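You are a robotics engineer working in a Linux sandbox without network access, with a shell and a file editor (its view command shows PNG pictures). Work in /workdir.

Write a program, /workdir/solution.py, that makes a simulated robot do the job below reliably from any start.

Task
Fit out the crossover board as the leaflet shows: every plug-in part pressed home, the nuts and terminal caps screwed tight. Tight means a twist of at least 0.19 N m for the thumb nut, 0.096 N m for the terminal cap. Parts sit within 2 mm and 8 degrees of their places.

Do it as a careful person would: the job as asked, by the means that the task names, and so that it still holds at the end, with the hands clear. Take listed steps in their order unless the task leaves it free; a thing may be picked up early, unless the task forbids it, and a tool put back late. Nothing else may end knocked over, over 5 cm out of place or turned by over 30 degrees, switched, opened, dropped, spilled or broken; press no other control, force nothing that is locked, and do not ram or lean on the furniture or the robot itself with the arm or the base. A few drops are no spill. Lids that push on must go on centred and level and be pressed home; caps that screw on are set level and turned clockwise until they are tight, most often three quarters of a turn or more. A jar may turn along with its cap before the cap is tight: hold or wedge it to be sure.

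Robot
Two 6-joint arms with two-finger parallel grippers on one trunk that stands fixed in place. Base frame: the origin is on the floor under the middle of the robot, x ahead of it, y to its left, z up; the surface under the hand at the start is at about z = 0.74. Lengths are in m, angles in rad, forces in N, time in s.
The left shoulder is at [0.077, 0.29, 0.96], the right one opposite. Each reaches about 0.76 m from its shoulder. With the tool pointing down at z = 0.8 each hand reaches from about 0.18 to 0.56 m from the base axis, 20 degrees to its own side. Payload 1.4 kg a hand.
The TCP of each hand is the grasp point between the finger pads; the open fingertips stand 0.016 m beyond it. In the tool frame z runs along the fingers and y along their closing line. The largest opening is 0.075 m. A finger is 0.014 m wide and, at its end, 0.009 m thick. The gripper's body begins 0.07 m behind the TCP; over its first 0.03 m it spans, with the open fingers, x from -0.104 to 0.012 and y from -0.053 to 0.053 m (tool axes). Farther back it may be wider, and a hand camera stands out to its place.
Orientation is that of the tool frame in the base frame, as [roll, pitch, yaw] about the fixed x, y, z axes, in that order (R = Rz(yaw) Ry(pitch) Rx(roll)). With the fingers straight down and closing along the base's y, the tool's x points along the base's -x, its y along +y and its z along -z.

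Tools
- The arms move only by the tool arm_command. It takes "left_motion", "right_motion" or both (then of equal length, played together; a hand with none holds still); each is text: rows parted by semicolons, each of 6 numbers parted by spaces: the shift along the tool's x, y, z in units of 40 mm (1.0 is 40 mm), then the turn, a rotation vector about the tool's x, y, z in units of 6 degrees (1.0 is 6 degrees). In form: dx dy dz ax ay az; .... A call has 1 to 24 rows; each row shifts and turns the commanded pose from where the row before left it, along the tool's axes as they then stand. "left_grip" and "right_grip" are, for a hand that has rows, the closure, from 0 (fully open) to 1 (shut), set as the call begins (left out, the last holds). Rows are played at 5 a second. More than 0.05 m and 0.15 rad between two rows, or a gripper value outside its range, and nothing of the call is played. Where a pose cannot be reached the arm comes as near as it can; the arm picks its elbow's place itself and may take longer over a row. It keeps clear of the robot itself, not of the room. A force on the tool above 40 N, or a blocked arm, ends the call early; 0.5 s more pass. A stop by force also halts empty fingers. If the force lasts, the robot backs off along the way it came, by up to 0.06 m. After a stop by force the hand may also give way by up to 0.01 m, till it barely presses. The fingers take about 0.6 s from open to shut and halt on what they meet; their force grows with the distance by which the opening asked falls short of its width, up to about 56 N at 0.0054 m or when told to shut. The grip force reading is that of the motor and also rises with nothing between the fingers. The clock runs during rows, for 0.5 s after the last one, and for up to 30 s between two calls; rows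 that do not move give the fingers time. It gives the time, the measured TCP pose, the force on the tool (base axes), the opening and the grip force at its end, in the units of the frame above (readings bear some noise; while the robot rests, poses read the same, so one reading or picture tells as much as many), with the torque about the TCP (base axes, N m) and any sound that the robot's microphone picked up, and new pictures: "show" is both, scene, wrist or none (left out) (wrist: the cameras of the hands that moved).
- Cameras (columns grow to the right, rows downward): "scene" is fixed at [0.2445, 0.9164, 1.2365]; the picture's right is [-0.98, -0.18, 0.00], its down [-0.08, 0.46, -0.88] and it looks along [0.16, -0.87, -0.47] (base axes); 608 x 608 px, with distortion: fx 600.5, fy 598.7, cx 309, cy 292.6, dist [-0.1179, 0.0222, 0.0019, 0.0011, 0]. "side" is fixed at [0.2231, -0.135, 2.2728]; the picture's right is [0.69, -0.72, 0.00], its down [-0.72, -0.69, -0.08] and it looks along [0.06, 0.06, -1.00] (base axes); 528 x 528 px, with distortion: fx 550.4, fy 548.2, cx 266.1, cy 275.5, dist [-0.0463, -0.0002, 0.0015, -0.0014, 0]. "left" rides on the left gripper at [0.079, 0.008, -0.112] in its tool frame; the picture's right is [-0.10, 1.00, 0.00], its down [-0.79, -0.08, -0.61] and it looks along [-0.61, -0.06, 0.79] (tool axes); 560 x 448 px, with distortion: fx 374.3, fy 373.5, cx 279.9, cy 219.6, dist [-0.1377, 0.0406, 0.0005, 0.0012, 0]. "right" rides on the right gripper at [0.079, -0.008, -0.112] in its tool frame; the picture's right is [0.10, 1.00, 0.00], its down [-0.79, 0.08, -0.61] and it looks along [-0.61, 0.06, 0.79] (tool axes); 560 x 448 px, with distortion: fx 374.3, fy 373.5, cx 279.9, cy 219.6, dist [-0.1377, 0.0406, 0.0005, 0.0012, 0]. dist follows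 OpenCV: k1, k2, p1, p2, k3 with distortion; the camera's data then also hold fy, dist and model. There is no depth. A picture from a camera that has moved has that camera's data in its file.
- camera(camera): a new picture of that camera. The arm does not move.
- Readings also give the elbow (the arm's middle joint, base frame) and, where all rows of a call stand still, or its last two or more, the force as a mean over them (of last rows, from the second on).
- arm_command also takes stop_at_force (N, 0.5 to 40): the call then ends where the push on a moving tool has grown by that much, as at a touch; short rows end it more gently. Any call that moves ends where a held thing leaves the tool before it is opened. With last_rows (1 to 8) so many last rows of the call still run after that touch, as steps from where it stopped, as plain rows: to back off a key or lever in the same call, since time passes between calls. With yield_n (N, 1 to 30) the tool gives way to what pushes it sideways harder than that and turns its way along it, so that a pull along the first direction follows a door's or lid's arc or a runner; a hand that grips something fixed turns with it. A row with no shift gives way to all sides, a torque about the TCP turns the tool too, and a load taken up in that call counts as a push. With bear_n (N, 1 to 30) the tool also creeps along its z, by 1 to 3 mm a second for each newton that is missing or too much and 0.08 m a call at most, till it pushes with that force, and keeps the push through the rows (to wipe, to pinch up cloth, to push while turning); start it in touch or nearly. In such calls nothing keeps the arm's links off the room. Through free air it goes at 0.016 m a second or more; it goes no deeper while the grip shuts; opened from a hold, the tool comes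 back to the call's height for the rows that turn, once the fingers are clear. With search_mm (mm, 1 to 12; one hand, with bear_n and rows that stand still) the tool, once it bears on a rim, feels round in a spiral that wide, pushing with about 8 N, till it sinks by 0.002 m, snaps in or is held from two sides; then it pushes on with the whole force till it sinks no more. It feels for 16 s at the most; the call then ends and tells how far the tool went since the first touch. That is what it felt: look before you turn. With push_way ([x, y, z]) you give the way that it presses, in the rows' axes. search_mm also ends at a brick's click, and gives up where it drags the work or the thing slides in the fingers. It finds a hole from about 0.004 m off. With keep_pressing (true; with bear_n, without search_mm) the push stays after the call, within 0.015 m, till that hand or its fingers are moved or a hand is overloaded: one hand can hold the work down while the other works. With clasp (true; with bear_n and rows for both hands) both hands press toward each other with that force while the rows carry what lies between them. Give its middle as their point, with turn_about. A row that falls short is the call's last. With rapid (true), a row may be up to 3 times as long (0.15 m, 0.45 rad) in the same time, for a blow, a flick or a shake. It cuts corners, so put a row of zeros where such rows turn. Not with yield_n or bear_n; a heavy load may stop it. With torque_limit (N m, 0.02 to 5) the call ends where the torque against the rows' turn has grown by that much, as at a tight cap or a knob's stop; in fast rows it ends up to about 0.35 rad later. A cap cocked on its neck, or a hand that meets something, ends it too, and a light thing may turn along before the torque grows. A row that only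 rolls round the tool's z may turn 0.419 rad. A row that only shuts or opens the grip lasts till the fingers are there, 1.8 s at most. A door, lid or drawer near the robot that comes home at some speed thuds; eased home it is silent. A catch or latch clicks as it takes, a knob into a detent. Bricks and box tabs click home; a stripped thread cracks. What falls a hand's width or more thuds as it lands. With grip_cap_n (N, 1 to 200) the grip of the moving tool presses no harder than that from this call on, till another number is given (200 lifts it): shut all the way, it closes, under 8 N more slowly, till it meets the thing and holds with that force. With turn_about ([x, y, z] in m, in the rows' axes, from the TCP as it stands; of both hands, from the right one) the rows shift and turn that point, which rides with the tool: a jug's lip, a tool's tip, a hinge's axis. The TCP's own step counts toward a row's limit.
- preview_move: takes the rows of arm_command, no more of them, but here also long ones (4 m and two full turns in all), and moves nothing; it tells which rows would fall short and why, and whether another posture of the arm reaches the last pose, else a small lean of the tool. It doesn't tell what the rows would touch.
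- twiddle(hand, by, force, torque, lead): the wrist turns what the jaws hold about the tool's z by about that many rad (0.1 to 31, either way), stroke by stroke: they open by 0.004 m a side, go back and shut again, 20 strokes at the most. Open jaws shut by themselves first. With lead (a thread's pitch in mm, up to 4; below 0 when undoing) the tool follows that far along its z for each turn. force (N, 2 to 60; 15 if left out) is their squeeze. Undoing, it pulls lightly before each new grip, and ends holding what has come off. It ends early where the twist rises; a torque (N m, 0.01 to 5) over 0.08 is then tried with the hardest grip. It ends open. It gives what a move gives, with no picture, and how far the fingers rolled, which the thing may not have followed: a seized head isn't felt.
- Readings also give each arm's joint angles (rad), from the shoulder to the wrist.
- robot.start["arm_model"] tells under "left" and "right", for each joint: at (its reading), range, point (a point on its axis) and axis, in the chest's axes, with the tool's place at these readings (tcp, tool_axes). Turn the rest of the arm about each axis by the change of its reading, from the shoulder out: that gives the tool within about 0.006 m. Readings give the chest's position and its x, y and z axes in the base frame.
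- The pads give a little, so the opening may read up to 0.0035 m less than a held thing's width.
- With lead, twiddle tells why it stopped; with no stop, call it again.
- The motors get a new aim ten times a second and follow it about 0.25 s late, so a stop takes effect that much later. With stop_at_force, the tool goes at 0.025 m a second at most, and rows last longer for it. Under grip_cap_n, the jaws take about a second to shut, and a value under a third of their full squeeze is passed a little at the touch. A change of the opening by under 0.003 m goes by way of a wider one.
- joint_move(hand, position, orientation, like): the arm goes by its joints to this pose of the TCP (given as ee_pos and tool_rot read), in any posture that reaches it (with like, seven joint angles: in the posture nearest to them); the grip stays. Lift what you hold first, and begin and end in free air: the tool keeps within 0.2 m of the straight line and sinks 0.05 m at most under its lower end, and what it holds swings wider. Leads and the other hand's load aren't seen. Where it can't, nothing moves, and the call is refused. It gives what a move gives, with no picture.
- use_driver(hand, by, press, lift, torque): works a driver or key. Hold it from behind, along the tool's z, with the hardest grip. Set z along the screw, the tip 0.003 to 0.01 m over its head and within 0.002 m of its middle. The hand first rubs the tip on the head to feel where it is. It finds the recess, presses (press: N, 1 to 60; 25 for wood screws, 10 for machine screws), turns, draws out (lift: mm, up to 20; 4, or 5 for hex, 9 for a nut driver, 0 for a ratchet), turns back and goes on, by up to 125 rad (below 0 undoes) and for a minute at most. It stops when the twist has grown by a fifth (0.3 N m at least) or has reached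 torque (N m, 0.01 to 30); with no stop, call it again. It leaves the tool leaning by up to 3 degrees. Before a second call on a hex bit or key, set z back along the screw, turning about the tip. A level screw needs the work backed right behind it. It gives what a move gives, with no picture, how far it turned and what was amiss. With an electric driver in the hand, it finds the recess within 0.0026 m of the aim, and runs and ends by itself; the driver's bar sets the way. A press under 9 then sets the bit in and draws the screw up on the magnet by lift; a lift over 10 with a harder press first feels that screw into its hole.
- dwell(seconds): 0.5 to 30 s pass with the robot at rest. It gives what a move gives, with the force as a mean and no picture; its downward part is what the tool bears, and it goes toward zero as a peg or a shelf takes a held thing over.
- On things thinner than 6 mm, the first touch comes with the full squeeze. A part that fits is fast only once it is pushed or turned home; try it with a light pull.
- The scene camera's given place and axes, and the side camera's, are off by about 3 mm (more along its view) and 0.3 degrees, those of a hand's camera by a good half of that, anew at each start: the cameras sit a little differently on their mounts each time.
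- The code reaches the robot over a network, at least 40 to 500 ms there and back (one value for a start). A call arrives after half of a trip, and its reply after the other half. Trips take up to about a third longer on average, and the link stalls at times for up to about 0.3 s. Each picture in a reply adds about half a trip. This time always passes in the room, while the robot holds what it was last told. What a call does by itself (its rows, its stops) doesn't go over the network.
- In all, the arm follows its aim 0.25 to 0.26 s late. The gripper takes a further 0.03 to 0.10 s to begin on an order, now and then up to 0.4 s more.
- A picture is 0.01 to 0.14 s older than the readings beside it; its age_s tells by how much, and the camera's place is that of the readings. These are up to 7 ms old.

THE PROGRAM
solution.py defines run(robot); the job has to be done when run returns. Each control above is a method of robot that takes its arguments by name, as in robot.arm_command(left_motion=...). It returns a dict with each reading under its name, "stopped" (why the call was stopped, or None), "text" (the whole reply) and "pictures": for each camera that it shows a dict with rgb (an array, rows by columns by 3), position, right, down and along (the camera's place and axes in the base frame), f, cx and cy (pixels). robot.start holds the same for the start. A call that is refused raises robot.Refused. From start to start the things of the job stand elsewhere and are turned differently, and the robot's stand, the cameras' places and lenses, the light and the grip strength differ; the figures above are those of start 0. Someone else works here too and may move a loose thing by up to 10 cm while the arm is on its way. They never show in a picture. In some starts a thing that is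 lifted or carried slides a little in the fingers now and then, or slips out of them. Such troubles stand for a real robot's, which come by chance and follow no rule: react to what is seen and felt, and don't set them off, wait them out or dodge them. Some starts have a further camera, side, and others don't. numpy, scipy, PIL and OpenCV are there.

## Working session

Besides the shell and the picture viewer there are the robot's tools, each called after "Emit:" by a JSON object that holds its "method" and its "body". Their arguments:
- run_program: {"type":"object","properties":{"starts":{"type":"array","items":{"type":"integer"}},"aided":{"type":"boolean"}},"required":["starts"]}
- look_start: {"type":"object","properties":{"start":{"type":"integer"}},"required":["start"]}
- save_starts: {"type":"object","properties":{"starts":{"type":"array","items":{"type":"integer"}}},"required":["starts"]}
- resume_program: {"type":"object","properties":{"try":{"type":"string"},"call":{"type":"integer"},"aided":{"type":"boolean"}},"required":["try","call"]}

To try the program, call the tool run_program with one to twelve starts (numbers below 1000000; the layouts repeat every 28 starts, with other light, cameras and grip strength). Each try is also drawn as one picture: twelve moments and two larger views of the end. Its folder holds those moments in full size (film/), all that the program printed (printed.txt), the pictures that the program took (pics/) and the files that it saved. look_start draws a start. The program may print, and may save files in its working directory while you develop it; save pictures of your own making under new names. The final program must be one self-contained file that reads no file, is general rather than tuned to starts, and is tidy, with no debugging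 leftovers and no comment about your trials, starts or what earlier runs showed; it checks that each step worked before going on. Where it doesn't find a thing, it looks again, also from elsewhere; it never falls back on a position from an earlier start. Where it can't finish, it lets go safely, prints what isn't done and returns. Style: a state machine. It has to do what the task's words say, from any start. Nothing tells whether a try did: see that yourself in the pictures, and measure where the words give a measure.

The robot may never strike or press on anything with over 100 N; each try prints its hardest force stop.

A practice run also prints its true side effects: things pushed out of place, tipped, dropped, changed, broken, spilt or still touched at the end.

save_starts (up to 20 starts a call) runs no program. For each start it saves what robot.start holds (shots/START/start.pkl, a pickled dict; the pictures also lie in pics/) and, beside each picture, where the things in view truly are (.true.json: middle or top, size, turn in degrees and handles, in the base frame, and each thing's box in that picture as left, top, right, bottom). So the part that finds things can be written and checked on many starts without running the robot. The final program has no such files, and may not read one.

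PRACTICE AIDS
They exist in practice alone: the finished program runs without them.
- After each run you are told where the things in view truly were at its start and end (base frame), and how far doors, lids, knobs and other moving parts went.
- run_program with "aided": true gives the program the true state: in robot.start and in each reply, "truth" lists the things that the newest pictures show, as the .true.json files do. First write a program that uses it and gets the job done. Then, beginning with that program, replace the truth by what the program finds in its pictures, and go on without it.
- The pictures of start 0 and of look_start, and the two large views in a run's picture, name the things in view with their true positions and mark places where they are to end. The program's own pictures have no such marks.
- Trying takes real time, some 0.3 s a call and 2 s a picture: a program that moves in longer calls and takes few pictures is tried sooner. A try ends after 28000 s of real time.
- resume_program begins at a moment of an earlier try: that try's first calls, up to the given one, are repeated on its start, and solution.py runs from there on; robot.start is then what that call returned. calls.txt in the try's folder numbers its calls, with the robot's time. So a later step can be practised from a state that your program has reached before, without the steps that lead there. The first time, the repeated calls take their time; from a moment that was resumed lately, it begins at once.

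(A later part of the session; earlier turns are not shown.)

```bash
cd /workdir; cat src/c_view.py src/d_calib.py src/e_hand.py
```

```text
from b_model import *
from functools import lru_cache


# ----------------------------------------------------------------- pictures

class View:
    """A picture, with its camera's pose in the board frame, a mask of what the gripper leaves free,
    and the things that may stand in the way."""

    def __init__(self, picture, pose):
        self.rgb = np.ascontiguousarray(picture['rgb'])
        self.pose = pose
        self.focal = np.array([picture['f'], picture.get('fy', picture['f'])])
        self.centre = np.array([picture['cx'], picture['cy']])
        self.dist = np.array(picture.get('dist', np.zeros(5)), float)
        self.free = np.ones(self.rgb.shape[:2], np.uint8)
        self.hands = []

    @property
    @lru_cache(5)
    def light(self):
        return np.log(self.rgb.astype(np.float32) + 25)

    @property
    def eye(self):
        return self.pose[:3, 3]

    def pixels(self, local):
        """Pixels of points in the camera's frame; points behind or far beside it land outside the picture."""
        depth = np.maximum(local[..., 2], 1e-3)
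        x, y = local[..., 0] / depth, local[..., 1] / depth
        r2 = x * x + y * y
        k1, k2, p1, p2 = self.dist[:4]
        gain = 1 + np.minimum(r2, 1.5) * (k1 + k2 * np.minimum(r2, 1.5))
        uv = np.stack([x * gain + 2 * p1 * x * y + p2 * (r2 + 2 * x * x),
                       y * gain + 2 * p2 * x * y + p1 * (r2 + 2 * y * y)], -1)
        return np.where(r2[..., None] < 4, uv * self.focal + self.centre, -999.0)

    def project(self, points):
        return self.pixels((points - self.eye) @ self.pose[:3, :3])

    def rays(self, uv):
        uv = np.asarray(uv, float)
        K = np.array([[self.focal[0], 0, self.centre[0]], [0, self.focal[1], self.centre[1]], [0, 0, 1]])
        flat = cv2.undistortPoints(uv.reshape(-1, 1, 2), K, self.dist).reshape(uv.shape)
        return unit(np.concatenate([flat, np.ones(uv.shape[:-1] + (1,))], -1)) @ self.pose[:3, :3].T

    def on_level(self, uv, z):
        rays = self.rays(uv)
        return self.eye + rays * ((z - self.eye[2]) / np.minimum(rays[..., 2:], -1e-3))

    def sees(self, uv):
        return sample(self.free, uv, cv2.INTER_NEAREST) > 0

    def in_sight(self, points, solids=()):
        """Whether the points lie in the picture, hidden neither by a hand nor by one of the solids."""
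        uv = self.project(points)
        seen = np.all((uv > 4) & (uv < np.array(self.rgb.shape[1::-1]) - 5), -1)
        for thing in self.hands + list(solids):
            seen[seen] = ~thing.hides(self.eye, points[seen], 0.3)
        return seen

    def cover(self, balls):
        """Mask out what the balls (rows of x, y, z and radius) may hide."""
        local = (balls[:, :3] - self.eye) @ self.pose[:3, :3]
        for (u, v), depth, radius in zip(self.pixels(local), local[:, 2], balls[:, 3] + 10):
            if u > -900 and depth > radius:
                cv2.circle(self.free, (int(u), int(v)), int(self.focal[0] * radius / depth), 0, -1)

    def scale(self, point):
        """Pixels per mm at a point."""
        return self.focal[0] / norm(point - self.eye)


def sample(image, uv, how=cv2.INTER_LINEAR):
    flat = uv.reshape(-1, 2).astype(np.float32)
    rows = np.zeros((len(flat) // 512 + 1) * 512 * 2, np.float32).reshape(-1, 2)
    rows[:len(flat)] = flat
    out = cv2.remap(image, rows.reshape(-1, 512, 2), None, how)
    return out.reshape((-1,) + image.shape[2:])[:len(flat)].reshape(uv.shape[:-1] + image.shape[2:])


def camera_pose(picture):
    return frame(picture['right'], picture['along'], 1000 * np.asarray(picture['position']))


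def stroke(a, b, count=6):
    return np.linspace(a, b, count)


def arcs(centre, radius, pieces, count=6):
    angles = 2 * np.pi * (np.arange(pieces)[:, None] + np.linspace(0.08, 0.92, count)) / pieces
    return list(np.asarray(centre) + radius * np.stack([np.cos(angles), np.sin(angles), 0 * angles], -1))


def normals(uv):
    """Unit normals to strokes of pixels."""
    along = unit(np.gradient(uv, axis=-2))
    return np.stack([along[..., 1], -along[..., 0]], -1)


def profiles(image, uv, across, weights, offsets):
    """The picture across each stroke, averaged along the stroke."""
    values = sample(image, uv[:, :, None] + across[:, :, None] * offsets[:, None])
    weights = (weights / (weights.sum(1, keepdims=True) + 1e-9)).astype(np.float32)
    return np.einsum('nk,nk...->n...', weights, values)


def peaks(response, offsets, preference):
    """Offset and height of the best peak of each row."""
    inner = response[:, 1:-1]
    is_peak = (inner >= response[:, :-2]) & (inner > response[:, 2:])
    best = np.argmax(np.where(is_peak, inner * preference[1:-1], -1), 1)
    rows = np.arange(len(response))
    left, top, right = (response[rows, best + k] for k in range(3))
    fraction = np.clip(0.5 * (left - right) / np.minimum(left - 2 * top + right, -1e-9), -0.5, 0.5)
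    return offsets[best + 1] + fraction * (offsets[1] - offsets[0]), top * is_peak[rows, best]


# --------------------------------------------------------- finding the board

def board_marks():
    """Strokes along the board's white print, and along the brass rings of its sockets."""
    lines, rings = [], []
    for place in PLACES:
        x, y, (half_x, half_y, _) = place.x, place.y, place.kind.half + 1.8
        if place.kind.pitch:
            for side in (-1, 1):
                lines.append(stroke([x - half_x + 1.5, y + side * half_y, 0], [x + half_x - 1.5, y + side * half_y, 0]))
                for end in (-1, 1):
                    lines.append(stroke([x + side * half_x, y + end, 0], [x + side * half_x, y + end * (half_y - 1.5), 0]))
                rings += arcs([x, y + side * place.kind.pitch / 2, SOCKET_TOP], 2.6, 4)
        elif place.z == 0:
            lines += arcs([x, y, 0], half_x - 0.6, 12)
    return np.array(lines), np.array(rings)


PRINT_LINES, BRASS_RINGS = board_marks()


def match_marks(view, solids, radius):
    """Offsets of the board's marks from where the view's pose puts them."""
    offsets = np.arange(-radius - 2.5, radius + 2.6, 0.5)
    found = []
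    for marks, channel, least in ((PRINT_LINES, 2, 0.07), (BRASS_RINGS, 0, 0.1)):
        uv = view.project(marks)
        across = normals(uv)
        seen = view.sees(uv + radius * across) & view.sees(uv - radius * across)
        if marks is BRASS_RINGS:
            seen &= (radius < 3) & (norm(uv[:, 0] - uv[:, -1]) > 5)[:, None]
        keep = seen.sum(1) >= 4
        marks, uv, across, seen = marks[keep], uv[keep], across[keep], seen[keep]
        for solid in solids:
            seen &= ~solid.hides(view.eye, marks + [0, 0, 0.6], 0.5)
        keep = seen.sum(1) >= 4
        marks, uv, across, seen = marks[keep], uv[keep], across[keep], seen[keep]
        if not len(marks):
            continue
        p = profiles(view.light[..., channel], uv, across, seen, offsets)
        ridge = p[:, 4:-4] - 0.5 * (p[:, :-8] + p[:, 8:])
        ridge *= (p[:, 4:-4] > p[:, :-8]) & (p[:, 4:-4] > p[:, 8:])
        offset, height = peaks(ridge, offsets[4:-4], 1 / (1 + (offsets[4:-4] / radius) ** 2))
        middle = np.round((seen * np.arange(6)).sum(1) / seen.sum(1)).astype(int)
        rows = np.arange(len(marks))
        target = (uv[rows, middle] * across[rows, middle]).sum(-1) + offset
        found.append((marks[rows, middle], across[rows, middle], target, height > least))
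    if not found:
        return None
    return [np.concatenate(column) for column in zip(*found)]


def track_board(view, solids, spread):
    """Refine the view's pose on the board's marks, from within spread mm.

    Returns the pose and its information matrix (for a twist in the camera's frame), or None."""
    first = view.pose
    pivot = shift([0, 0, 150])
    prior = np.diag(1 / np.array([spread] * 3 + [spread / 200] * 3) ** 2)
    steps = np.vstack([np.zeros(6), np.diag([0.1] * 3 + [0.001] * 3)])
    state, result = np.zeros(6), None
    radii = [r for r in (12, 8, 5) if r <= 2.5 * spread + 2] + [3, 2]
    for radius in radii:
        matches = match_marks(view, solids, radius)
        if matches is None or matches[3].sum() < 10:
            result = None
            break
        points, across, target = (column[matches[3]] for column in matches[:3])
        for width in np.geomspace(radius / 2, max(radius / 8, 0.4), 4):
            poses = first @ pivot @ twist(state + steps) @ inv(pivot)
            error = (view.pixels(apply(inv(poses), points)) * across).sum(-1) - target
            J = (error[1:] - error[0]).T / steps[1:].diagonal()
            weight = 1 / (1 + (error[0] / width) ** 2) ** 2 / 0.4 ** 2
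            information = J.T @ (J * weight[:, None])
            state = state - np.linalg.solve(information + prior, J.T @ (weight * error[0]) + prior @ state)
        view.pose = first @ pivot @ twist(state) @ inv(pivot)
        good = np.sum(np.abs(error[0]) < 0.7)
        result = (view.pose, information, good, len(matches[3])) if good >= max(10, 0.45 * len(matches[3])) else None
    view.pose = first
    return result


def board_sketch(step):
    """A top view of the board and its rails: how brown they are, and their dark and white details."""
    x, y = np.meshgrid(np.arange(-125, 125, step), np.arange(-180, 280, step), indexing='ij')
    grid = np.stack([x, y, np.full(x.shape, -5.0)], -1)
    brown = np.any([solid.distance(grid) < 0 for solid in BOARD + RAILS], 0).astype(np.float32)
    detail = -np.any([solid.distance(grid + [0, 0, 9]) < 0.5 for solid in FITTINGS], 0).astype(np.float32)
    cells = np.round((PRINT_LINES.reshape(-1, 3)[:, :2] - grid[0, 0, :2]) / step).astype(int)
    detail[cells[:, 0], cells[:, 1]] += 0.4
    return np.dstack([brown, detail]), grid[0, 0, :2]


def search_board(view, area, tilts=(0.0,), yaws=np.arange(-12, 13, 3) * DEG):
    """Guesses, best first, at the camera's true pose, with the board's middle within area of where it is expected."""
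    step = 3.0
    sketch, corner = board_sketch(step)
    x, y = np.meshgrid(np.arange(corner[0] - area, 125 + area, step), np.arange(corner[1] - area, 280 + area, step),
                       indexing='ij')
    grid = np.stack([x, y, 0 * x], -1)
    sketch = cv2.GaussianBlur(sketch, (0, 0), 1.0)
    light = np.log(view.rgb.astype(np.float32) + 15)
    pivot = tuple(-corner[::-1] / step)
    guesses = []
    for tilt in tilts:
        pose = view.pose @ turn(0, tilt)
        uv = view.pixels(apply(inv(pose), grid))
        seen = view.sees(uv).astype(np.float32)
        top = sample(light, uv)
        brown = np.clip(top[..., 0] - top[..., 2] - 0.1, 0, 0.4) / 0.4
        brown = cv2.GaussianBlur((brown - 0.4) * seen, (0, 0), 1.0)
        grey = top.mean(-1)
        surround = cv2.GaussianBlur(grey * seen, (0, 0), 4) / (cv2.GaussianBlur(seen, (0, 0), 4) + 1e-3)
        detail = cv2.GaussianBlur(np.clip(grey - surround, -0.5, 0.5) * seen, (0, 0), 0.7)
        for yaw in yaws:
            turned = cv2.warpAffine(sketch, cv2.getRotationMatrix2D(pivot, yaw / DEG, 1), sketch.shape[1::-1])
            score = cv2.matchTemplate(np.dstack([brown, detail]), (turned - np.float32([0.5, 0])) * np.float32([1, 25]),
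                                      cv2.TM_CCORR)
            i, j = np.unravel_index(np.argmax(score), score.shape)
            board = shift([i * step - area, j * step - area, 0]) @ turn(2, yaw)
            guesses.append((score[i, j], inv(board) @ pose))
    return [pose for _, pose in sorted(guesses, key=lambda guess: -guess[0])]


# ------------------------------------------------------- finding the leaflet
# Leaflet frame: origin in the middle of its lower edge, y along that edge, z up the sheet, x into it.

LEAFLET_SLANT = 29.5 * DEG
LEAFLET_PANELS = [(140, 225, 55, 30, 2), (3, 212, 43, 23, 1), (-135, 212, 43, 23, 1),
                  (139, 127, 46, 25, 1), (0, 127, 46, 25, 1), (-160, 128, 45, 26, 1),
                  (153, 42, 52, 28, 1), (-2, 45, 56, 31, 2), (-142, 43, 54, 34, 2)]


def leaflet_probes():
    """Pairs of points on a picture of the leaflet and on the white paper beside it, with their weights."""
    pairs, weights = [], []
    for y, z, half_y, half_z, weight in LEAFLET_PANELS:
        for a, b in ((1, 0), (-1, 0), (0.5, 1), (-0.5, -1), (0.5, -1)):
            edge, out = np.array([0, y + a * half_y, z + b * half_z]), np.array([0, int(a), b])
            if abs(edge[1]) < 195:
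                pairs.append([edge - 14 * out, edge + 9 * out])
                weights.append(weight)
    return np.array(pairs), np.array(weights)


def search_leaflet(views, low, high):
    """The pose of the leaflet, which stands on the table between the corners low and high."""
    pairs, weights = leaflet_probes()
    blurred = [cv2.GaussianBlur(view.light[..., 2], (0, 0), 4 * view.scale(np.array([250, 0, 100]))) for view in views]
    low, high = np.array([*low, -28 * DEG]), np.array([*high, 28 * DEG])
    for step in np.outer([12, 4], [1, 1, 0.33 * DEG]):
        places = np.stack(np.meshgrid(*map(np.arange, low, high, step)), -1).reshape(-1, 3)
        poses = shift(places * [1, 1, 0] + TABLE * EZ) @ turn(2, places[:, 2]) @ turn(1, LEAFLET_SLANT)
        points, scores = apply(poses, pairs.reshape(-1, 3)).astype(np.float32), 0
        for view, image in zip(views, blurred):
            uv = view.project(points).reshape(len(poses), -1, 2, 2)
            values = sample(image, uv)
            scores += (np.clip(values[..., 1] - values[..., 0], -0.3, 0.25) - 0.04) * view.sees(uv).all(-1) @ weights
        low, high = (places[np.argmax(scores)] + sign * 1.4 * step for sign in (-1, 1))
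    return poses[np.argmax(scores)]
from c_view import *


# -------------------------------------------------------------- calibration

SIDES = ('left', 'right')
ARM_BASE = {'left': shift([60, 300, 960]), 'right': shift([60, -300, 960])}
MOUNT = {side: frame([-0.0975 * sign, 0.9952, 0], [-0.6094, -0.0597 * sign, 0.7906], [79, 8 * sign, -112])
         for side, sign in zip(SIDES, (1, -1))}
PIVOT = shift([0, 0, 150])
SEAT_SPREAD = np.array([1.2, 1.2, 2.0, 0.2 * DEG, 0.2 * DEG, 0.2 * DEG])


def read_pose(reply, side):
    pose = shift(1000 * np.asarray(reply[side + '_ee_pos'], float))
    pose[:3, :3] = Rotation.from_euler('xyz', reply[side + '_tool_rot']).as_matrix()
    return pose


class Calibration:
    """What the joints' readings mean in the board frame, fitted to the hand cameras' views of the board.

    The unknowns are the board's place and turn, and for each arm the error of its base, the joints' zeros,
    their sag under the arm's weight, their backlash, and the seat of its camera."""

    ARM_USUAL = DEG * np.concatenate([np.zeros(12), [0, 0.1, 0.2, 0.7, 0.5, 0], [-0.1] + [-0.04] * 5, np.zeros(6)])
    ARM_SPREAD = np.concatenate([[2.0] * 3, [0.3 * DEG] * 3, DEG * np.array([1.2, 1.2, 1.2, 3, 3, 3]),
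                                 DEG * np.array([0.01, 0.1, 0.1, 0.3, 0.3, 0.01]), [0.04 * DEG] * 6, SEAT_SPREAD])
    USUAL = np.concatenate([[425, 20, 756, 0], ARM_USUAL, ARM_USUAL])
    SPREAD = np.concatenate([[70, 70, 4, 4 * DEG], ARM_SPREAD, ARM_SPREAD])
    MISFIT = np.diag(np.array([0.3] * 3 + [0.08 * DEG] * 3) ** 2)

    def __init__(self):
        self.sightings = {side: [] for side in SIDES}
        self.seats = {}
        self.state = np.zeros(len(self.USUAL))
        self.covariance = np.eye(len(self.USUAL))
        self.arms = self.unpack(self.state)

    def unpack(self, state):
        values = self.USUAL + state * self.SPREAD
        to_board = inv(shift(values[..., :3]) @ turn(2, values[..., 3]))
        arms = {'base': to_board}
        for side, v in zip(SIDES, (values[..., 4:34], values[..., 34:])):
            arms[side] = dict(origin=to_board @ ARM_BASE[side] @ twist(v[..., :6]), zero=v[..., 6:12], sag=v[..., 12:18],
                              lash=v[..., 18:24], mount=MOUNT[side] @ twist(v[..., 24:]))
        return arms

    def true_joints(self, side, joints, sense=0.0, arms=None):
        arm = (arms or self.arms)[side]
        return joints + arm['zero'] + arm['sag'] * weight_torques(joints) + arm['lash'] * sense

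    def tool(self, side, joints, sense=0.0, arms=None):
        return (arms or self.arms)[side]['origin'] @ forward(self.true_joints(side, joints, sense, arms))

    def camera(self, side, joints, sense=0.0, arms=None):
        return self.tool(side, joints, sense, arms) @ (arms or self.arms)[side]['mount']

    def joints(self, side, pose):
        """Readings at which the tool truly has this pose."""
        arm = self.arms[side]
        true = inverse(inv(arm['origin']) @ pose) - arm['zero']
        return true - arm['sag'] * weight_torques(true - arm['sag'] * weight_torques(true))

    def variants(self):
        """The present fit, and one copy of it for a small step in each unknown."""
        steps = np.vstack([np.zeros(len(self.state)), 1e-3 * np.eye(len(self.state))])
        return self.unpack((self.state + steps)[:, None])

    def doubt(self, side, joints):
        """How far (mm) a point ahead of the camera may lie from where it is expected."""
        poses = self.camera(side, joints, 0.0, self.variants())[:, 0] @ shift([0, 0, 220])
        J = (poses[1:, :3, 3] - poses[0, :3, 3]).T / 1e-3
        return np.sqrt(np.linalg.eigvalsh(J @ self.covariance @ J.T)[-1] + 0.25)

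    def add(self, side, joints, sense, pose, information):
        covariance = np.linalg.inv(information + 1e-3 * np.eye(6)) + self.MISFIT
        self.sightings[side].append((joints, sense, inv(pose @ PIVOT), np.linalg.cholesky(np.linalg.inv(covariance)).T))

    def misfits(self, side, arms):
        joints, sense, seen, whiten = (np.array(column) for column in zip(*self.sightings[side]))
        return np.einsum('nij,...nj->...ni', whiten, untwist(seen @ self.camera(side, joints, sense, arms) @ PIVOT))

    def fit(self, rounds=2):
        for _ in range(rounds):
            arms = self.variants()
            matrix, vector = np.eye(len(self.state)), self.state.copy()
            errors = [self.misfits(side, arms) for side in SIDES if self.sightings[side]]
            errors += [untwist(inv(seat) @ arms[side]['mount']) @ whiten.T for side, (seat, whiten) in self.seats.items()]
            for error in errors:
                size = np.mean(error[0] ** 2, -1, keepdims=True)
                error = error / np.sqrt(1 + size / max(4, 4 * np.median(size)))
                J = (error[1:] - error[0]).reshape(len(self.state), -1) / 1e-3
                matrix += J @ J.T
                vector += J @ error[0].ravel()
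            self.covariance = np.linalg.inv(matrix)
            self.state = self.state - self.covariance @ vector
        self.arms = self.unpack(self.state)
from d_calib import *


# ----------------------------------------------------------------- the hand
# Tool frame, with a finger's y counted outwards from its pad. A finger looks like a wedge whose web sweeps back,
# and needs the room of a stack of blocks.

OPEN = 75.0
FINGER_Z = np.array([-68, -52, -40, -20, -12, 0, 8, 14, 16.0])
FINGER_BACK = np.array([-100, -90, -59, -38, -30.5, -19.5, -12, -7, -6])
FINGER_INNER = np.array([4.5, 4.5, 3.6, 1.7, 1.2, 0.45, 0.1, 0.4, 0.9])
FINGER_OUTER = np.array([25, 24.8, 19.9, 11.5, 8.2, 5.5, 4.6, 3, 1.7])
FINGER_FRONT, FINGER_TIP = 6.0, 16.0
HAND_BODY = [block((-104, 9), (-45, 45), (-98, -61)), block((-76, -12), (-32, 32), (-200, -98), True)]
HAND_CAMERA = block((0, 104), (-24, 24), (-142, -100))
FINGER_BLOCKS = [block((-7, 7), (0, 9), (-14, 16)), block((-29.5, 7), (0.3, 9), (-14, 3.5)), block((-7, 7), (0, 12), (-14, -11.3)),
                 block((-54, 7), (1.3, 18), (-34, -14)), block((-97, 7), (3, 25), (-62, -34))]
FINGER_POINTS = np.array([(x, y, z) for xs, ys, z in [
    ((-7, 0, 7), (0, 9), 16), ((-7, 7), (0, 9), 10), ((7, -14, -22, -29.5), (0.3, 9), 3.5), ((7, -29.5), (0.3, 9), -4),
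    ((7, -7), (12,), -11.3), ((7, -5, -17, -29), (18,), -14), ((7,), (0,), -14), ((-41, -54), (1.3, 9.5, 18), -14),
    ((7, -54), (1.3, 18), -24), ((7, -20, -47), (25,), -34), ((-68, -82, -97), (3, 14, 25), -34), ((7, -97), (3, 25), -50)]
    for x in xs for y in ys], float)
BODY_BALLS = np.array([(x, y, -80, 21) for x in (-88, -60, -32, -6) for y in (-32, 0, 32)]
                      + [(-44, 0, -122, 34), (25, 0, -122, 12), (52, 0, -122, 14), (85, 0, -119, 25)], float)


def hand_balls(opening):
    """The hand as balls: rows of x, y, z and radius."""
    finger = np.c_[FINGER_POINTS + [0, opening / 2, 0], np.zeros(len(FINGER_POINTS))]
    return np.vstack([finger, finger * [1, -1, 1, 1], BODY_BALLS])


def wedge_distance(points, opening):
    x, z, out = points[..., 0], points[..., 2], np.abs(points[..., 1]) - opening / 2
    return np.max([x - FINGER_FRONT, 0.7 * (np.interp(z, FINGER_Z, FINGER_BACK) - x), z - FINGER_TIP, FINGER_Z[0] - z,
                   -out, 0.93 * (out - np.interp(z, FINGER_Z, FINGER_OUTER))], 0)


def hand_distance(points, opening):
    folded = np.stack([points[..., 0], np.abs(points[..., 1]) - opening / 2, points[..., 2]], -1)
    return np.min([solid.distance(folded) for solid in FINGER_BLOCKS]
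                  + [solid.distance(points) for solid in HAND_BODY + [HAND_CAMERA]], 0)


class Hand:
    """A hand at some pose, as a thing that hides others."""

    def __init__(self, pose, opening):
        self.pose, self.opening = pose, opening

    def hides(self, eye, points, margin=0.0):
        back = inv(self.pose)
        eye, points = apply(back, eye), apply(back, points)
        steps = np.cumsum(np.geomspace(1, 6, 45))
        along = np.minimum(steps, norm(eye - points)[..., None] - 30)
        way = points[..., None, :] + unit(eye - points)[..., None, :] * along[..., None]
        hidden = np.any(wedge_distance(way, self.opening + 2) < margin + 0.6, -1)
        return hidden | np.any([solid.hides(eye, points, margin) for solid in HAND_BODY], 0)


def hand_mask(view, mount, opening):
    """Which pixels of a hand's camera look past that hand."""
    rings = [[(x, opening / 2 + y, z) for x in (FINGER_FRONT, back) for y in (0, outer)]
             for z, back, outer in zip(FINGER_Z, FINGER_BACK, FINGER_OUTER)]
    pieces = [np.array(a + b) * [1, sign, 1] for a, b in zip(rings, rings[1:]) for sign in (1, -1)]
    pieces += [np.array([(x, y + step, z) for x in (7, -60) for step in (0, 15) for z in (-62, -95)], float)
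               for y in range(-45, 45, 15)]
    covered = np.zeros(view.rgb.shape[:2], np.uint8)
    for piece in pieces:
        uv = view.pixels(apply(inv(mount), piece))
        cv2.fillConvexPoly(covered, cv2.convexHull(uv[uv[:, 0] > -900].round().astype(np.int32)), 1)
    return 1 - cv2.dilate(covered, cv2.getStructuringElement(cv2.MORPH_ELLIPSE, (9, 9)))


def hand_outline(side, opening):
    """Strokes along the open hand's outline, as its own camera sees it."""
    strokes = []
    for sign in (1, -1):
        outer = np.c_[np.full(len(FINGER_Z), FINGER_FRONT), sign * (opening / 2 + FINGER_OUTER), FINGER_Z]
        inner = np.c_[FINGER_BACK, sign * (opening / 2 + FINGER_INNER), FINGER_Z]
        strokes += [stroke(line[k], line[k + 1], 8)[1:-1] for line, first in ((outer, 1), (inner, 3))
                    for k in range(first, 7)]
        strokes.append(stroke(*[[FINGER_FRONT, sign * (opening / 2 + y), 15.9] for y in (0.9, 1.7)]))
    mirror = [1, 1 if side == 'left' else -1, 1]
    ledges = [((6, 8, -63.05), (6, 14, -63.05)), ((6, 15, -63.05), (6, 21, -63.05)), ((3, -4, -72.1), (3, -16, -72.1))]
    return np.array(strokes + [stroke(a, b) * mirror for a, b in ledges])
```

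```bash
cd /workdir; cat src/f_fit.py src/f_paint.py src/g_space.py
```

```text
from e_hand import *
from functools import lru_cache


# ------------------------------------------------- fitting things to pictures

def match_edges(view, strokes, seen, radius):
    """For each stroke in sight: its index, a point on it, its normal, and the place and strength of the nearest edge."""
    index = np.flatnonzero(seen.sum(1) >= 3)
    uv = view.project(strokes[index])
    across = normals(uv)
    offsets = np.arange(-radius - 1.5, radius + 1.6, 0.5)
    p = profiles(view.light, uv, across, seen[index], offsets)
    offset, height = peaks(np.sqrt(norm(p[:, 4:] - p[:, :-4])), offsets[2:-2], 1 / (1 + 0.6 * (offsets[2:-2] / radius) ** 2))
    rows = np.arange(len(index))
    middle = np.round((seen[index] * np.arange(seen.shape[1])).sum(1) / seen[index].sum(1)).astype(int)
    return index, middle, across[rows, middle], (uv[rows, middle] * across[rows, middle]).sum(-1) + offset, height ** 2


def fit_edges(views, outline, first, spread, radii, growth=0.0):
    """Move a thing from the pose first until its outline lies on the views' edges.

    outline(view, pose) gives strokes in the thing's frame and which of their points are in sight; the rows of
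    spread are the twists by which first may be off, and growth is the share by which its size may be off.
    Returns the pose, the share of the outline that found an edge, and the information matrix."""
    def placed(states):
        poses = first @ twist(states[..., :6] @ spread)
        poses[..., :3, :3] *= 1 + growth * states[..., 6:, None]
        return poses

    steps = np.vstack([np.zeros(7), 1e-3 * np.eye(7)])
    state, support, matrix = np.zeros(7), 0.0, np.eye(7)
    for radius in radii:
        matches = []
        for view in views:
            strokes, seen = outline(view, first @ twist(state[:6] @ spread))
            if np.any(seen.sum(1) >= 3):
                index, middle, across, target, strength = match_edges(view, apply(placed(state), strokes), seen, radius)
                matches.append((view, strokes[index, middle], across, target, np.clip(strength / 0.05 - 0.3, 0, 1)))
        if not matches:
            return first, 0.0, np.linalg.inv(spread.T @ spread)
        trust = np.concatenate([match[-1] for match in matches])
        for width in np.geomspace(radius / 1.5, max(radius / 5, 0.6), 3):
            poses = placed(state + steps)
            error = np.hstack([(view.project(apply(poses, points)) * across).sum(-1) - target
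                               for view, points, across, target, _ in matches])
            J = (error[1:] - error[0]).T / 1e-3
            weight = trust / (1 + (error[0] / width) ** 2) ** 2 / 0.6 ** 2
            matrix = J.T @ (J * weight[:, None]) + np.eye(7)
            change = -np.linalg.solve(matrix, J.T @ (weight * error[0]) + state)
            state = state + change
        support = np.sum(trust / (1 + ((error[0] + J @ change) / 0.9) ** 2)) / (len(trust) + 2)
    return first @ twist(state[:6] @ spread), support, np.linalg.inv(spread) @ matrix[:6, :6] @ np.linalg.inv(spread).T


def fit_seat(view, side, opening):
    """The pose of a hand's camera in the tool frame and its information, from the open fingers in its picture."""
    strokes = apply(inv(MOUNT[side]), hand_outline(side, opening))
    seen = np.ones(strokes.shape[:2], bool)
    fits = [fit_edges([view], lambda *_: (strokes, seen), view.pose @ shift([0, *step]), np.diag(SEAT_SPREAD),
                      (12, 8, 5, 3, 2)) for step in ((0, 0), (2, -2.5), (-2, 2.5))]
    pose, support, information = max(fits, key=lambda fit: fit[1])
    return MOUNT[side] @ inv(pose) @ view.pose, support, information


@lru_cache(None)
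def body_edges(kind):
    """Strokes along a part's edges, with the normals of the two faces that meet there."""
    half, edges = kind.half, []
    if kind.round:
        for z in kind.flank:
            edges += [(arc, np.sign(z) * EZ + 0 * arc, unit(arc * [1, 1, 0])) for arc in arcs([0, 0, z], half[0], 12)]
    else:
        for axis, b, c in np.array([(EX, EY, EZ), (EY, EZ, EX), (EZ, EX, EY)]):
            for m, n in ((b, c), (b, -c), (-b, c), (-b, -c)):
                for end in (-1, 1):
                    line = stroke(m + n + 0.08 * end * axis, m + n + 0.82 * end * axis) * half
                    edges.append((line, m + 0 * line, n + 0 * line))
    return [np.array(column) for column in zip(*edges)]


def part_outline(kind, eye):
    """Strokes along the edges of a part, and which of their points face the eye; eyes may be stacked."""
    strokes, m, n = body_edges(kind)
    way = unit(eye[..., None, None, :] - strokes)
    a, b = (way * m).sum(-1, keepdims=True), (way * n).sum(-1, keepdims=True)
    facing = np.maximum(a, b)[..., 0] > 0.04
    outward = unit(np.where(a * b < 0, np.abs(b) * m + np.abs(a) * n, m + n))
    strokes = strokes + kind.bevel * (outward - m - n) * ((m * n).sum(-1, keepdims=True) < 0.5)
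    if kind.round and kind.half[2] > 8:
        radius, distance = kind.half[0], np.hypot(eye[..., 0], eye[..., 1])[..., None]
        angle = np.arctan2(eye[..., 1], eye[..., 0])[..., None] + np.arccos(radius / np.maximum(distance, radius)) * [1, 1, -1, -1]
        heights = np.outer([1, -1, 1, -1], np.linspace(0.08, 0.82, 6)) * kind.half[2]
        flanks = np.stack(np.broadcast_arrays(radius * np.cos(angle)[..., None], radius * np.sin(angle)[..., None], heights), -1)
        strokes = np.concatenate([strokes, flanks], -3)
        facing = np.concatenate([facing, np.broadcast_to((distance > 2 * radius)[..., None], flanks.shape[:-1])], -2)
    return strokes, facing


def fit_part(kind, views, first, spread, solids=(), radii=(5, 3, 2)):
    def outline(view, pose):
        strokes, seen = part_outline(kind, apply(inv(pose), view.eye))
        points = apply(pose, strokes)
        uv = view.project(points)
        seen = seen & (norm(uv[:, 0] - uv[:, -1]) > 3)[:, None]
        seen[seen] = view.in_sight(points[seen], solids)
        return strokes, seen

    return fit_edges(views, outline, first, spread, radii, 0.025)


def pin_strokes(kind):
    top = -kind.half[2]
    return np.array([stroke([0, y, top - 1.5], [0, y, top - PIN_LENGTH + 1]) for y in (kind.pitch / 2, -kind.pitch / 2)])


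def pin_evidence(kind, views, poses, solids=()):
    """For each pose, how well the views bear out pins where that pose puts them; below zero speaks against it."""
    offsets = np.arange(-4, 4.1, 0.5)
    total = np.zeros(len(poses))
    for view in views:
        points = apply(poses, pin_strokes(kind).reshape(-1, 3)).reshape(len(poses), 2, -1, 3)
        seen = view.in_sight(points, solids)
        for k, pose in enumerate(poses):
            seen[k] &= ~Solid(pose, kind.half, kind.round).hides(view.eye, points[k], 0.4)
        points, seen = points.reshape(-1, 6, 3), seen.reshape(-1, 6)
        uv = view.project(points)
        across = normals(uv) * max(view.scale(points[0, 0]) / 2, 0.8)
        p = profiles(view.light.mean(-1), uv, across, seen, offsets)
        rest = np.abs(p - np.linspace(p[:, :2].mean(1), p[:, -2:].mean(1), len(offsets), axis=1))
        ridge = np.sqrt(np.mean(rest[:, 4:-4] ** 2, 1)) - 0.4 * np.abs(p[:, :2].mean(1) - p[:, -2:].mean(1))
        weight = seen.mean(1) * np.clip(norm(uv[:, 0] - uv[:, -1]) / 6, 0, 1)
        total += (weight * np.clip(ridge / 0.04 - 1, -1, 2)).reshape(-1, 2).sum(1)
    return total


def edge_maps(view, middle, zoom, size):
    """How strong an edge of each of eight directions is near each pixel of a scaled square of the picture."""
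    span = int(size / zoom) + 1
    patch = cv2.resize(cv2.getRectSubPix(view.rgb, (span, span), tuple(middle)), (size, size), interpolation=cv2.INTER_AREA)
    light = cv2.GaussianBlur(np.log(patch.astype(np.float32) + 25), (0, 0), 0.8)
    gx, gy = (cv2.Sobel(light, cv2.CV_32F, *order, scale=0.25) for order in ((1, 0), (0, 1)))
    strength = [norm(gx * np.float32(np.cos(a)) + gy * np.float32(np.sin(a))) for a in np.arange(8) * np.pi / 8]
    maps = [np.maximum(strength[k] - 1.5 * strength[k - 4] - 0.012, 0) for k in range(8)]
    return np.array([cv2.GaussianBlur(cv2.dilate(m / (m + 0.05), np.ones((3, 3))), (0, 0), 1.0) for m in maps]), size / span


def outline_scores(kind, views, poses, moves, solids, grain=1.6):
    """How well the part's outline meets edges in the views, for each of the poses shifted by each of the moves.

    The pictures are looked at with grain pixels to the mm at most."""
    centre = poses[:, :3, 3].mean(0)
    total, weights = np.zeros((len(poses), len(moves))), np.full(len(poses), 1e-6)
    for view in views:
        strokes, facing = part_outline(kind, apply(inv(poses), view.eye[None])[:, 0])
        points = apply(poses, strokes[:, :, [1, 4]].reshape(len(poses), -1, 3)).reshape(len(poses), -1, 2, 3)
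        uv, middle, scale = view.project(points), view.project(centre), view.scale(centre)
        along = uv[:, :, 1] - uv[:, :, 0]
        weight = (facing[:, :, [1, 4]] & view.sees(uv)) * np.minimum(norm(along) / scale, 6)[..., None]
        for solid in solids:
            if solid.distance(centre) < 50:
                weight[weight > 0] *= ~solid.hides(view.eye, points[weight > 0], -2.5)
        if not weight.any() or middle[0] < -200:
            continue
        direction = np.round(np.arctan2(along[..., 0], -along[..., 1]) / (np.pi / 8)).astype(int) % 8
        steps, zoom = view.project(centre + moves) - middle, min(grain / scale, 1)
        size = 2 * int(zoom * (1.3 * scale * (norm(kind.half) + 10) + np.abs(steps).max())) + 1
        maps, zoom = edge_maps(view, middle, zoom, size)
        cells, steps = np.round(zoom * (uv - middle)).astype(int) + size // 2, np.round(zoom * steps).astype(int) @ [1, size]
        index = ((direction[..., None] * size + cells[..., 1]) * size + cells[..., 0]).reshape(len(poses), -1)
        weight = weight.reshape(len(poses), -1).astype(np.float32)
        steps, back = np.unique(steps, return_inverse=True)
        for k in range(len(poses)):
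            used = weight[k] > 0
            total[k] += (maps.take(index[k, used] + steps[:, None], mode='clip') @ weight[k, used])[back]
        weights += weight.sum(1)
    return total / (weights + 0.15 * np.median(weights))[:, None]


def leaning_poses(kind, centre):
    """Turns in all directions, as far as the body's outline tells them apart."""
    heights = (np.arange(110) + 0.5) / 110
    axes = turn(2, np.arange(110) * np.pi * (3 - np.sqrt(5))) @ turn(1, np.arccos(heights))
    rolls = turn(2, np.zeros(1) if kind.round else np.arange(0, 180, 13.9) * DEG)
    return shift(centre) @ (axes[:, None] @ rolls).reshape(-1, 4, 4)


def resting_poses(kind, x, y, level):
    """The ways in which a part can rest on a level surface, as far as its body's outline tells them apart."""
    sides = [turn(1, np.pi / 2)] + [turn(0, np.pi / 2)] * (not kind.round)
    poses = []
    for side in sides + [np.eye(4)]:
        yaws = np.zeros(1) if kind.round and side[2, 2] > 0.9 else np.arange(0, 180, 7.5) * DEG
        poses += list(shift([x, y, level + np.abs(side[2, :3]) @ kind.half]) @ turn(2, yaws) @ side)
    return np.array(poses)


def spread_along(axes, shifts, turns):
    """A spread in mm and degrees along the columns of axes, which are given in the thing's frame."""
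    return np.kron(np.eye(2), axes[:3, :3].T) * np.concatenate([shifts, np.multiply(turns, DEG)])[:, None]


def best_few(poses, moves, scores, count):
    chosen = np.argsort(-scores.max(1))[:count]
    return shift(moves[scores[chosen].argmax(1)]) @ poses[chosen]


def square_grid(reach, step, heights=(0,)):
    line = np.arange(-round(reach / step), round(reach / step) + 1) * step
    return np.stack(np.meshgrid(line, line, heights), -1).reshape(-1, 3).astype(float)


def pin_variants(kind, pose):
    """The poses that give a part's body the same outline."""
    if kind.round:
        return np.concatenate([pose @ turn(0, flip) @ turn(2, np.arange(0, 180, 4) * DEG) for flip in (0, np.pi)])
    return pose @ turn(0, np.arange(0, 360, 90 if kind.size[1] == kind.size[2] else 180) * DEG)
from f_fit import *


# ------------------------------------------------- telling things by their colour

HUES = {'red': (1, 9, 0.4), 'orange': (21.5, 4.5, 0.55), 'brass': (39.5, 4, 0.5), 'yellow': (47, 5, 0.6),
        'green': (139, 20, 0.3), 'blue': (225, 12, 0.42), 'purple': (268, 16, 0.3)}
COLOURS = list(HUES) + ['white', 'grey', 'black']


def ramp(value, low, high):
    return np.clip((value - low) / (high - low), 0, 1)


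@lru_cache(5)
def tones(view):
    """Pictures of hue, saturation and value (the table's is one), of neutrality, of detail and of the light around."""
    pixels = view.rgb[::5, ::5][view.free[::5, ::5] > 0].astype(np.float32)
    plain = pixels[(np.ptp(pixels, axis=1) < 0.2 * pixels.max(1)) & (pixels.max(1) > 80) & (pixels.max(1) < 252)]
    table = np.median(plain, 0) if len(plain) > 300 else np.float32([170] * 3)
    hsv = cv2.cvtColor(cv2.GaussianBlur(view.rgb.astype(np.float32), (0, 0), 0.7) / table, cv2.COLOR_RGB2HSV)
    neutral = ramp(hsv[..., 1] * np.minimum(hsv[..., 2] / 0.4, 1), 0.24, 0.14)
    fine = np.log(hsv[..., 2] + 0.1)
    detail = np.abs(fine - cv2.GaussianBlur(fine, (0, 0), 2)) * cv2.erode(neutral * view.free, np.ones((5, 5)))
    around = np.where((view.free > 0) & (neutral > 0.5), 100 * hsv[..., 2], 95)[::4, ::4].clip(65, 255).astype(np.uint8)
    return hsv, neutral, cv2.GaussianBlur(detail, (0, 0), 2), cv2.medianBlur(around, 25)


def paint(view, points):
    """How much each of the points looks like each of the colours."""
    hsv, neutral, detail, around = tones(view)
    uv = view.project(points)
    hue, strength, value = np.moveaxis(sample(hsv, uv, cv2.INTER_NEAREST), -1, 0)
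    relative = 100 * value / np.maximum(sample(around, uv / 4), 1)
    neutral, detail = sample(neutral, uv), sample(detail, uv)
    shares = [ramp(np.abs(wrap(hue - middle, 360)), 1.4 * width, 0.7 * width) * ramp(strength, least - 0.12, least)
              * ramp(value, 0.12, 0.25) for middle, width, least in HUES.values()]
    shares += [neutral * ramp(relative, 1.05, 1.22), neutral * ramp(detail, 0.008, 0.025) * ramp(value, 0.3, 0.5),
               neutral * ramp(value, 0.65, 0.5) * ramp(relative, 0.8, 0.6)]
    return np.stack(shares, -1)


def colour_maps(views, grid, solids):
    """How much of each colour the views show at each point of the grid, and how well they show the point at all."""
    total, weights = np.zeros(grid.shape[:-1] + (len(COLOURS),), np.float32), np.zeros(grid.shape[:-1], np.float32)
    for view in views:
        way = view.eye - grid
        weight = ramp(way[..., 2] / norm(way), 0.55, 0.8) * ramp(norm(way), 520, 300) * view.sees(view.project(grid))
        for solid in solids:
            near = (weight > 0) & np.all(np.abs(grid - solid.centre)[..., :2] < solid.extent[:2] + 3 * solid.extent[2] + 12, -1)
            weight[near] *= ~solid.hides(view.eye, grid[near], 2.5)
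        seen = weight > 0
        if seen.any():
            total[seen] += weight[seen, None] * paint(view, grid[seen])
            weights += weight
    return total, weights


def colour_spots(kind, total, weights, grid, count):
    """The middles of the patches that have the part's colour and about its size, and how clear they are."""
    radius = kind.half[1:].mean() if kind.pitch else kind.half[0]
    amount, weight = (cv2.GaussianBlur(image, (0, 0), 0.5 * radius / (grid[1, 0, 0] - grid[0, 0, 0]))
                      for image in (total[..., COLOURS.index(kind.colour)].copy(), weights))
    share, spots = amount / (weight + 0.15) * (weights > 0.05), []
    while share.max() > 0.25 and len(spots) < count:
        spots.append((grid.reshape(-1, 3)[np.argmax(share)], share.max()))
        share[norm(grid - spots[-1][0]) < 1.8 * radius] = 0
    return spots


def likeness(kind, pose, views, solids=()):
    """How much more of the part's colour there is on its body than around it."""
    corners = part_outline(kind, np.zeros(3))[0][:, 2]
    inside, outside = [], []
    for view in views:
        uv = view.project(apply(pose, corners))
        if np.any(uv < -900):
            continue
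        hull, middle = cv2.convexHull(uv.astype(np.float32))[:, 0], uv.mean(0)
        rim = (hull + np.linspace(0, 0.75, 4)[:, None, None] * (np.roll(hull, 1, 0) - hull)).reshape(-1, 2) - middle
        rings = ([0.3 * rim, 0.55 * rim, 0.8 * rim], [rim + 4 * view.scale(pose[:3, 3]) * unit(rim)])
        for shares, ring in zip((inside, outside), rings):
            points = view.eye + view.rays(middle + np.vstack(ring)) * (norm(view.eye - pose[:3, 3]) - 5)
            points = points[view.in_sight(points, solids)]
            shares += list(paint(view, points)[:, COLOURS.index(kind.colour)])
    return np.sum(inside) / (len(inside) + 10) - 0.7 * np.sum(outside) / (len(outside) + 10)
from f_paint import *


# --------------------------------------------------------------- free space

TABLE_TOP = block((TABLE_FRONT - 5, 900), (-1500, 1500), (TABLE - 40, TABLE))
PEDESTAL = block((-200, 172), (-445, 445), (790, 866))
BACK_OF_BENCH = block((330, 700), (-900, 900), (TABLE, 110))
LINK_BALLS = [(0, 0.5, 42), (0, 1, 48), (1, 0.25, 40), (1, 0.5, 36), (1, 0.75, 36), (1, 1, 44), (2, 1, 40)]


def place_balls(pose, balls):
    centres = apply(pose, balls[:, :3])
    return np.concatenate([centres, np.broadcast_to(balls[:, 3:], centres.shape[:-1] + (1,))], -1)


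def link_balls(joints):
    """An arm up to its wrist as balls, from the arm's base."""
    points = arm_points(joints)
    centres = [points[..., k, :] * (1 - share) + points[..., k + 1, :] * share for k, share, _ in LINK_BALLS]
    outward = -(turn(2, joints[..., 0]) @ turn(1, joints[..., 1:4].sum(-1)))[..., :3, 0]
    centres += [points[..., 3, :] + 72 * outward, 0.7 * points[..., 2, :] + 0.3 * points[..., 3, :] + 55 * outward]
    radii = np.array([ball[2] for ball in LINK_BALLS] + [44, 36])
    centres = np.stack(centres, -2)
    return np.concatenate([centres, np.broadcast_to(radii[:, None], centres.shape[:-1] + (1,))], -1)


def part_balls(kind):
    """Points on the corners, edges and pins of a part."""
    points = body_edges(kind)[0][:, -1]
    if kind.pitch:
        points = np.vstack([points, [[0, y, -kind.half[2] - PIN_LENGTH] for y in (kind.pitch / 2, -kind.pitch / 2)]])
    return np.c_[points, np.ones(len(points))]


def gaps(balls, solids, reach=30.0):
    """The smallest distance of each set of balls from the solids, as far as reach."""
    flat = balls.reshape(-1, 4)
    best = np.full(len(flat), reach)
    low, high = (flat[:, :3] - flat[:, 3:] - reach).T.copy(), (flat[:, :3] + flat[:, 3:] + reach).T.copy()
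    lowest, highest = low.min(1, initial=np.inf), high.max(1, initial=-np.inf)
    for solid in solids:
        bottom, top = solid.centre - solid.extent, solid.centre + solid.extent
        if np.all(lowest < top) and np.all(highest > bottom):
            near = np.flatnonzero((low[2] < top[2]) & (low[1] < top[1]) & (high[1] > bottom[1])
                                  & (low[0] < top[0]) & (high[0] > bottom[0]))
            best[near] = np.minimum(best[near], solid.distance(flat[near, :3]) - flat[near, 3])
    return best.reshape(balls.shape[:-1]).min(-1, initial=reach)


def ball_gaps(a, b):
    return (norm(a[..., :, None, :3] - b[..., None, :, :3]) - a[..., :, None, 3] - b[..., None, :, 3]).min((-1, -2))


def hand_gaps(balls, pose, opening):
    """The smallest distance of each set of balls from a hand."""
    return (hand_distance(apply(inv(pose), balls[..., :3]), opening) - balls[..., 3]).min(-1)


def interpolate(waypoints, step=0.07):
    """Joint angles in small steps along straight lines between the waypoints."""
    path = [waypoints[0][None]]
    for a, b in zip(waypoints, waypoints[1:]):
        path.append(np.linspace(a, b, int(np.max(np.abs(b - a) * [1.5, 1.5, 1.2, 0.8, 0.6, 0.4]) / step) + 2)[1:])
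    return np.vstack(path)


def between(a, b, count):
    """Poses on the straight way from a to b, without a."""
    return a @ twist(np.linspace(0, 1, count + 1)[1:, None] * untwist(inv(a) @ b))
```

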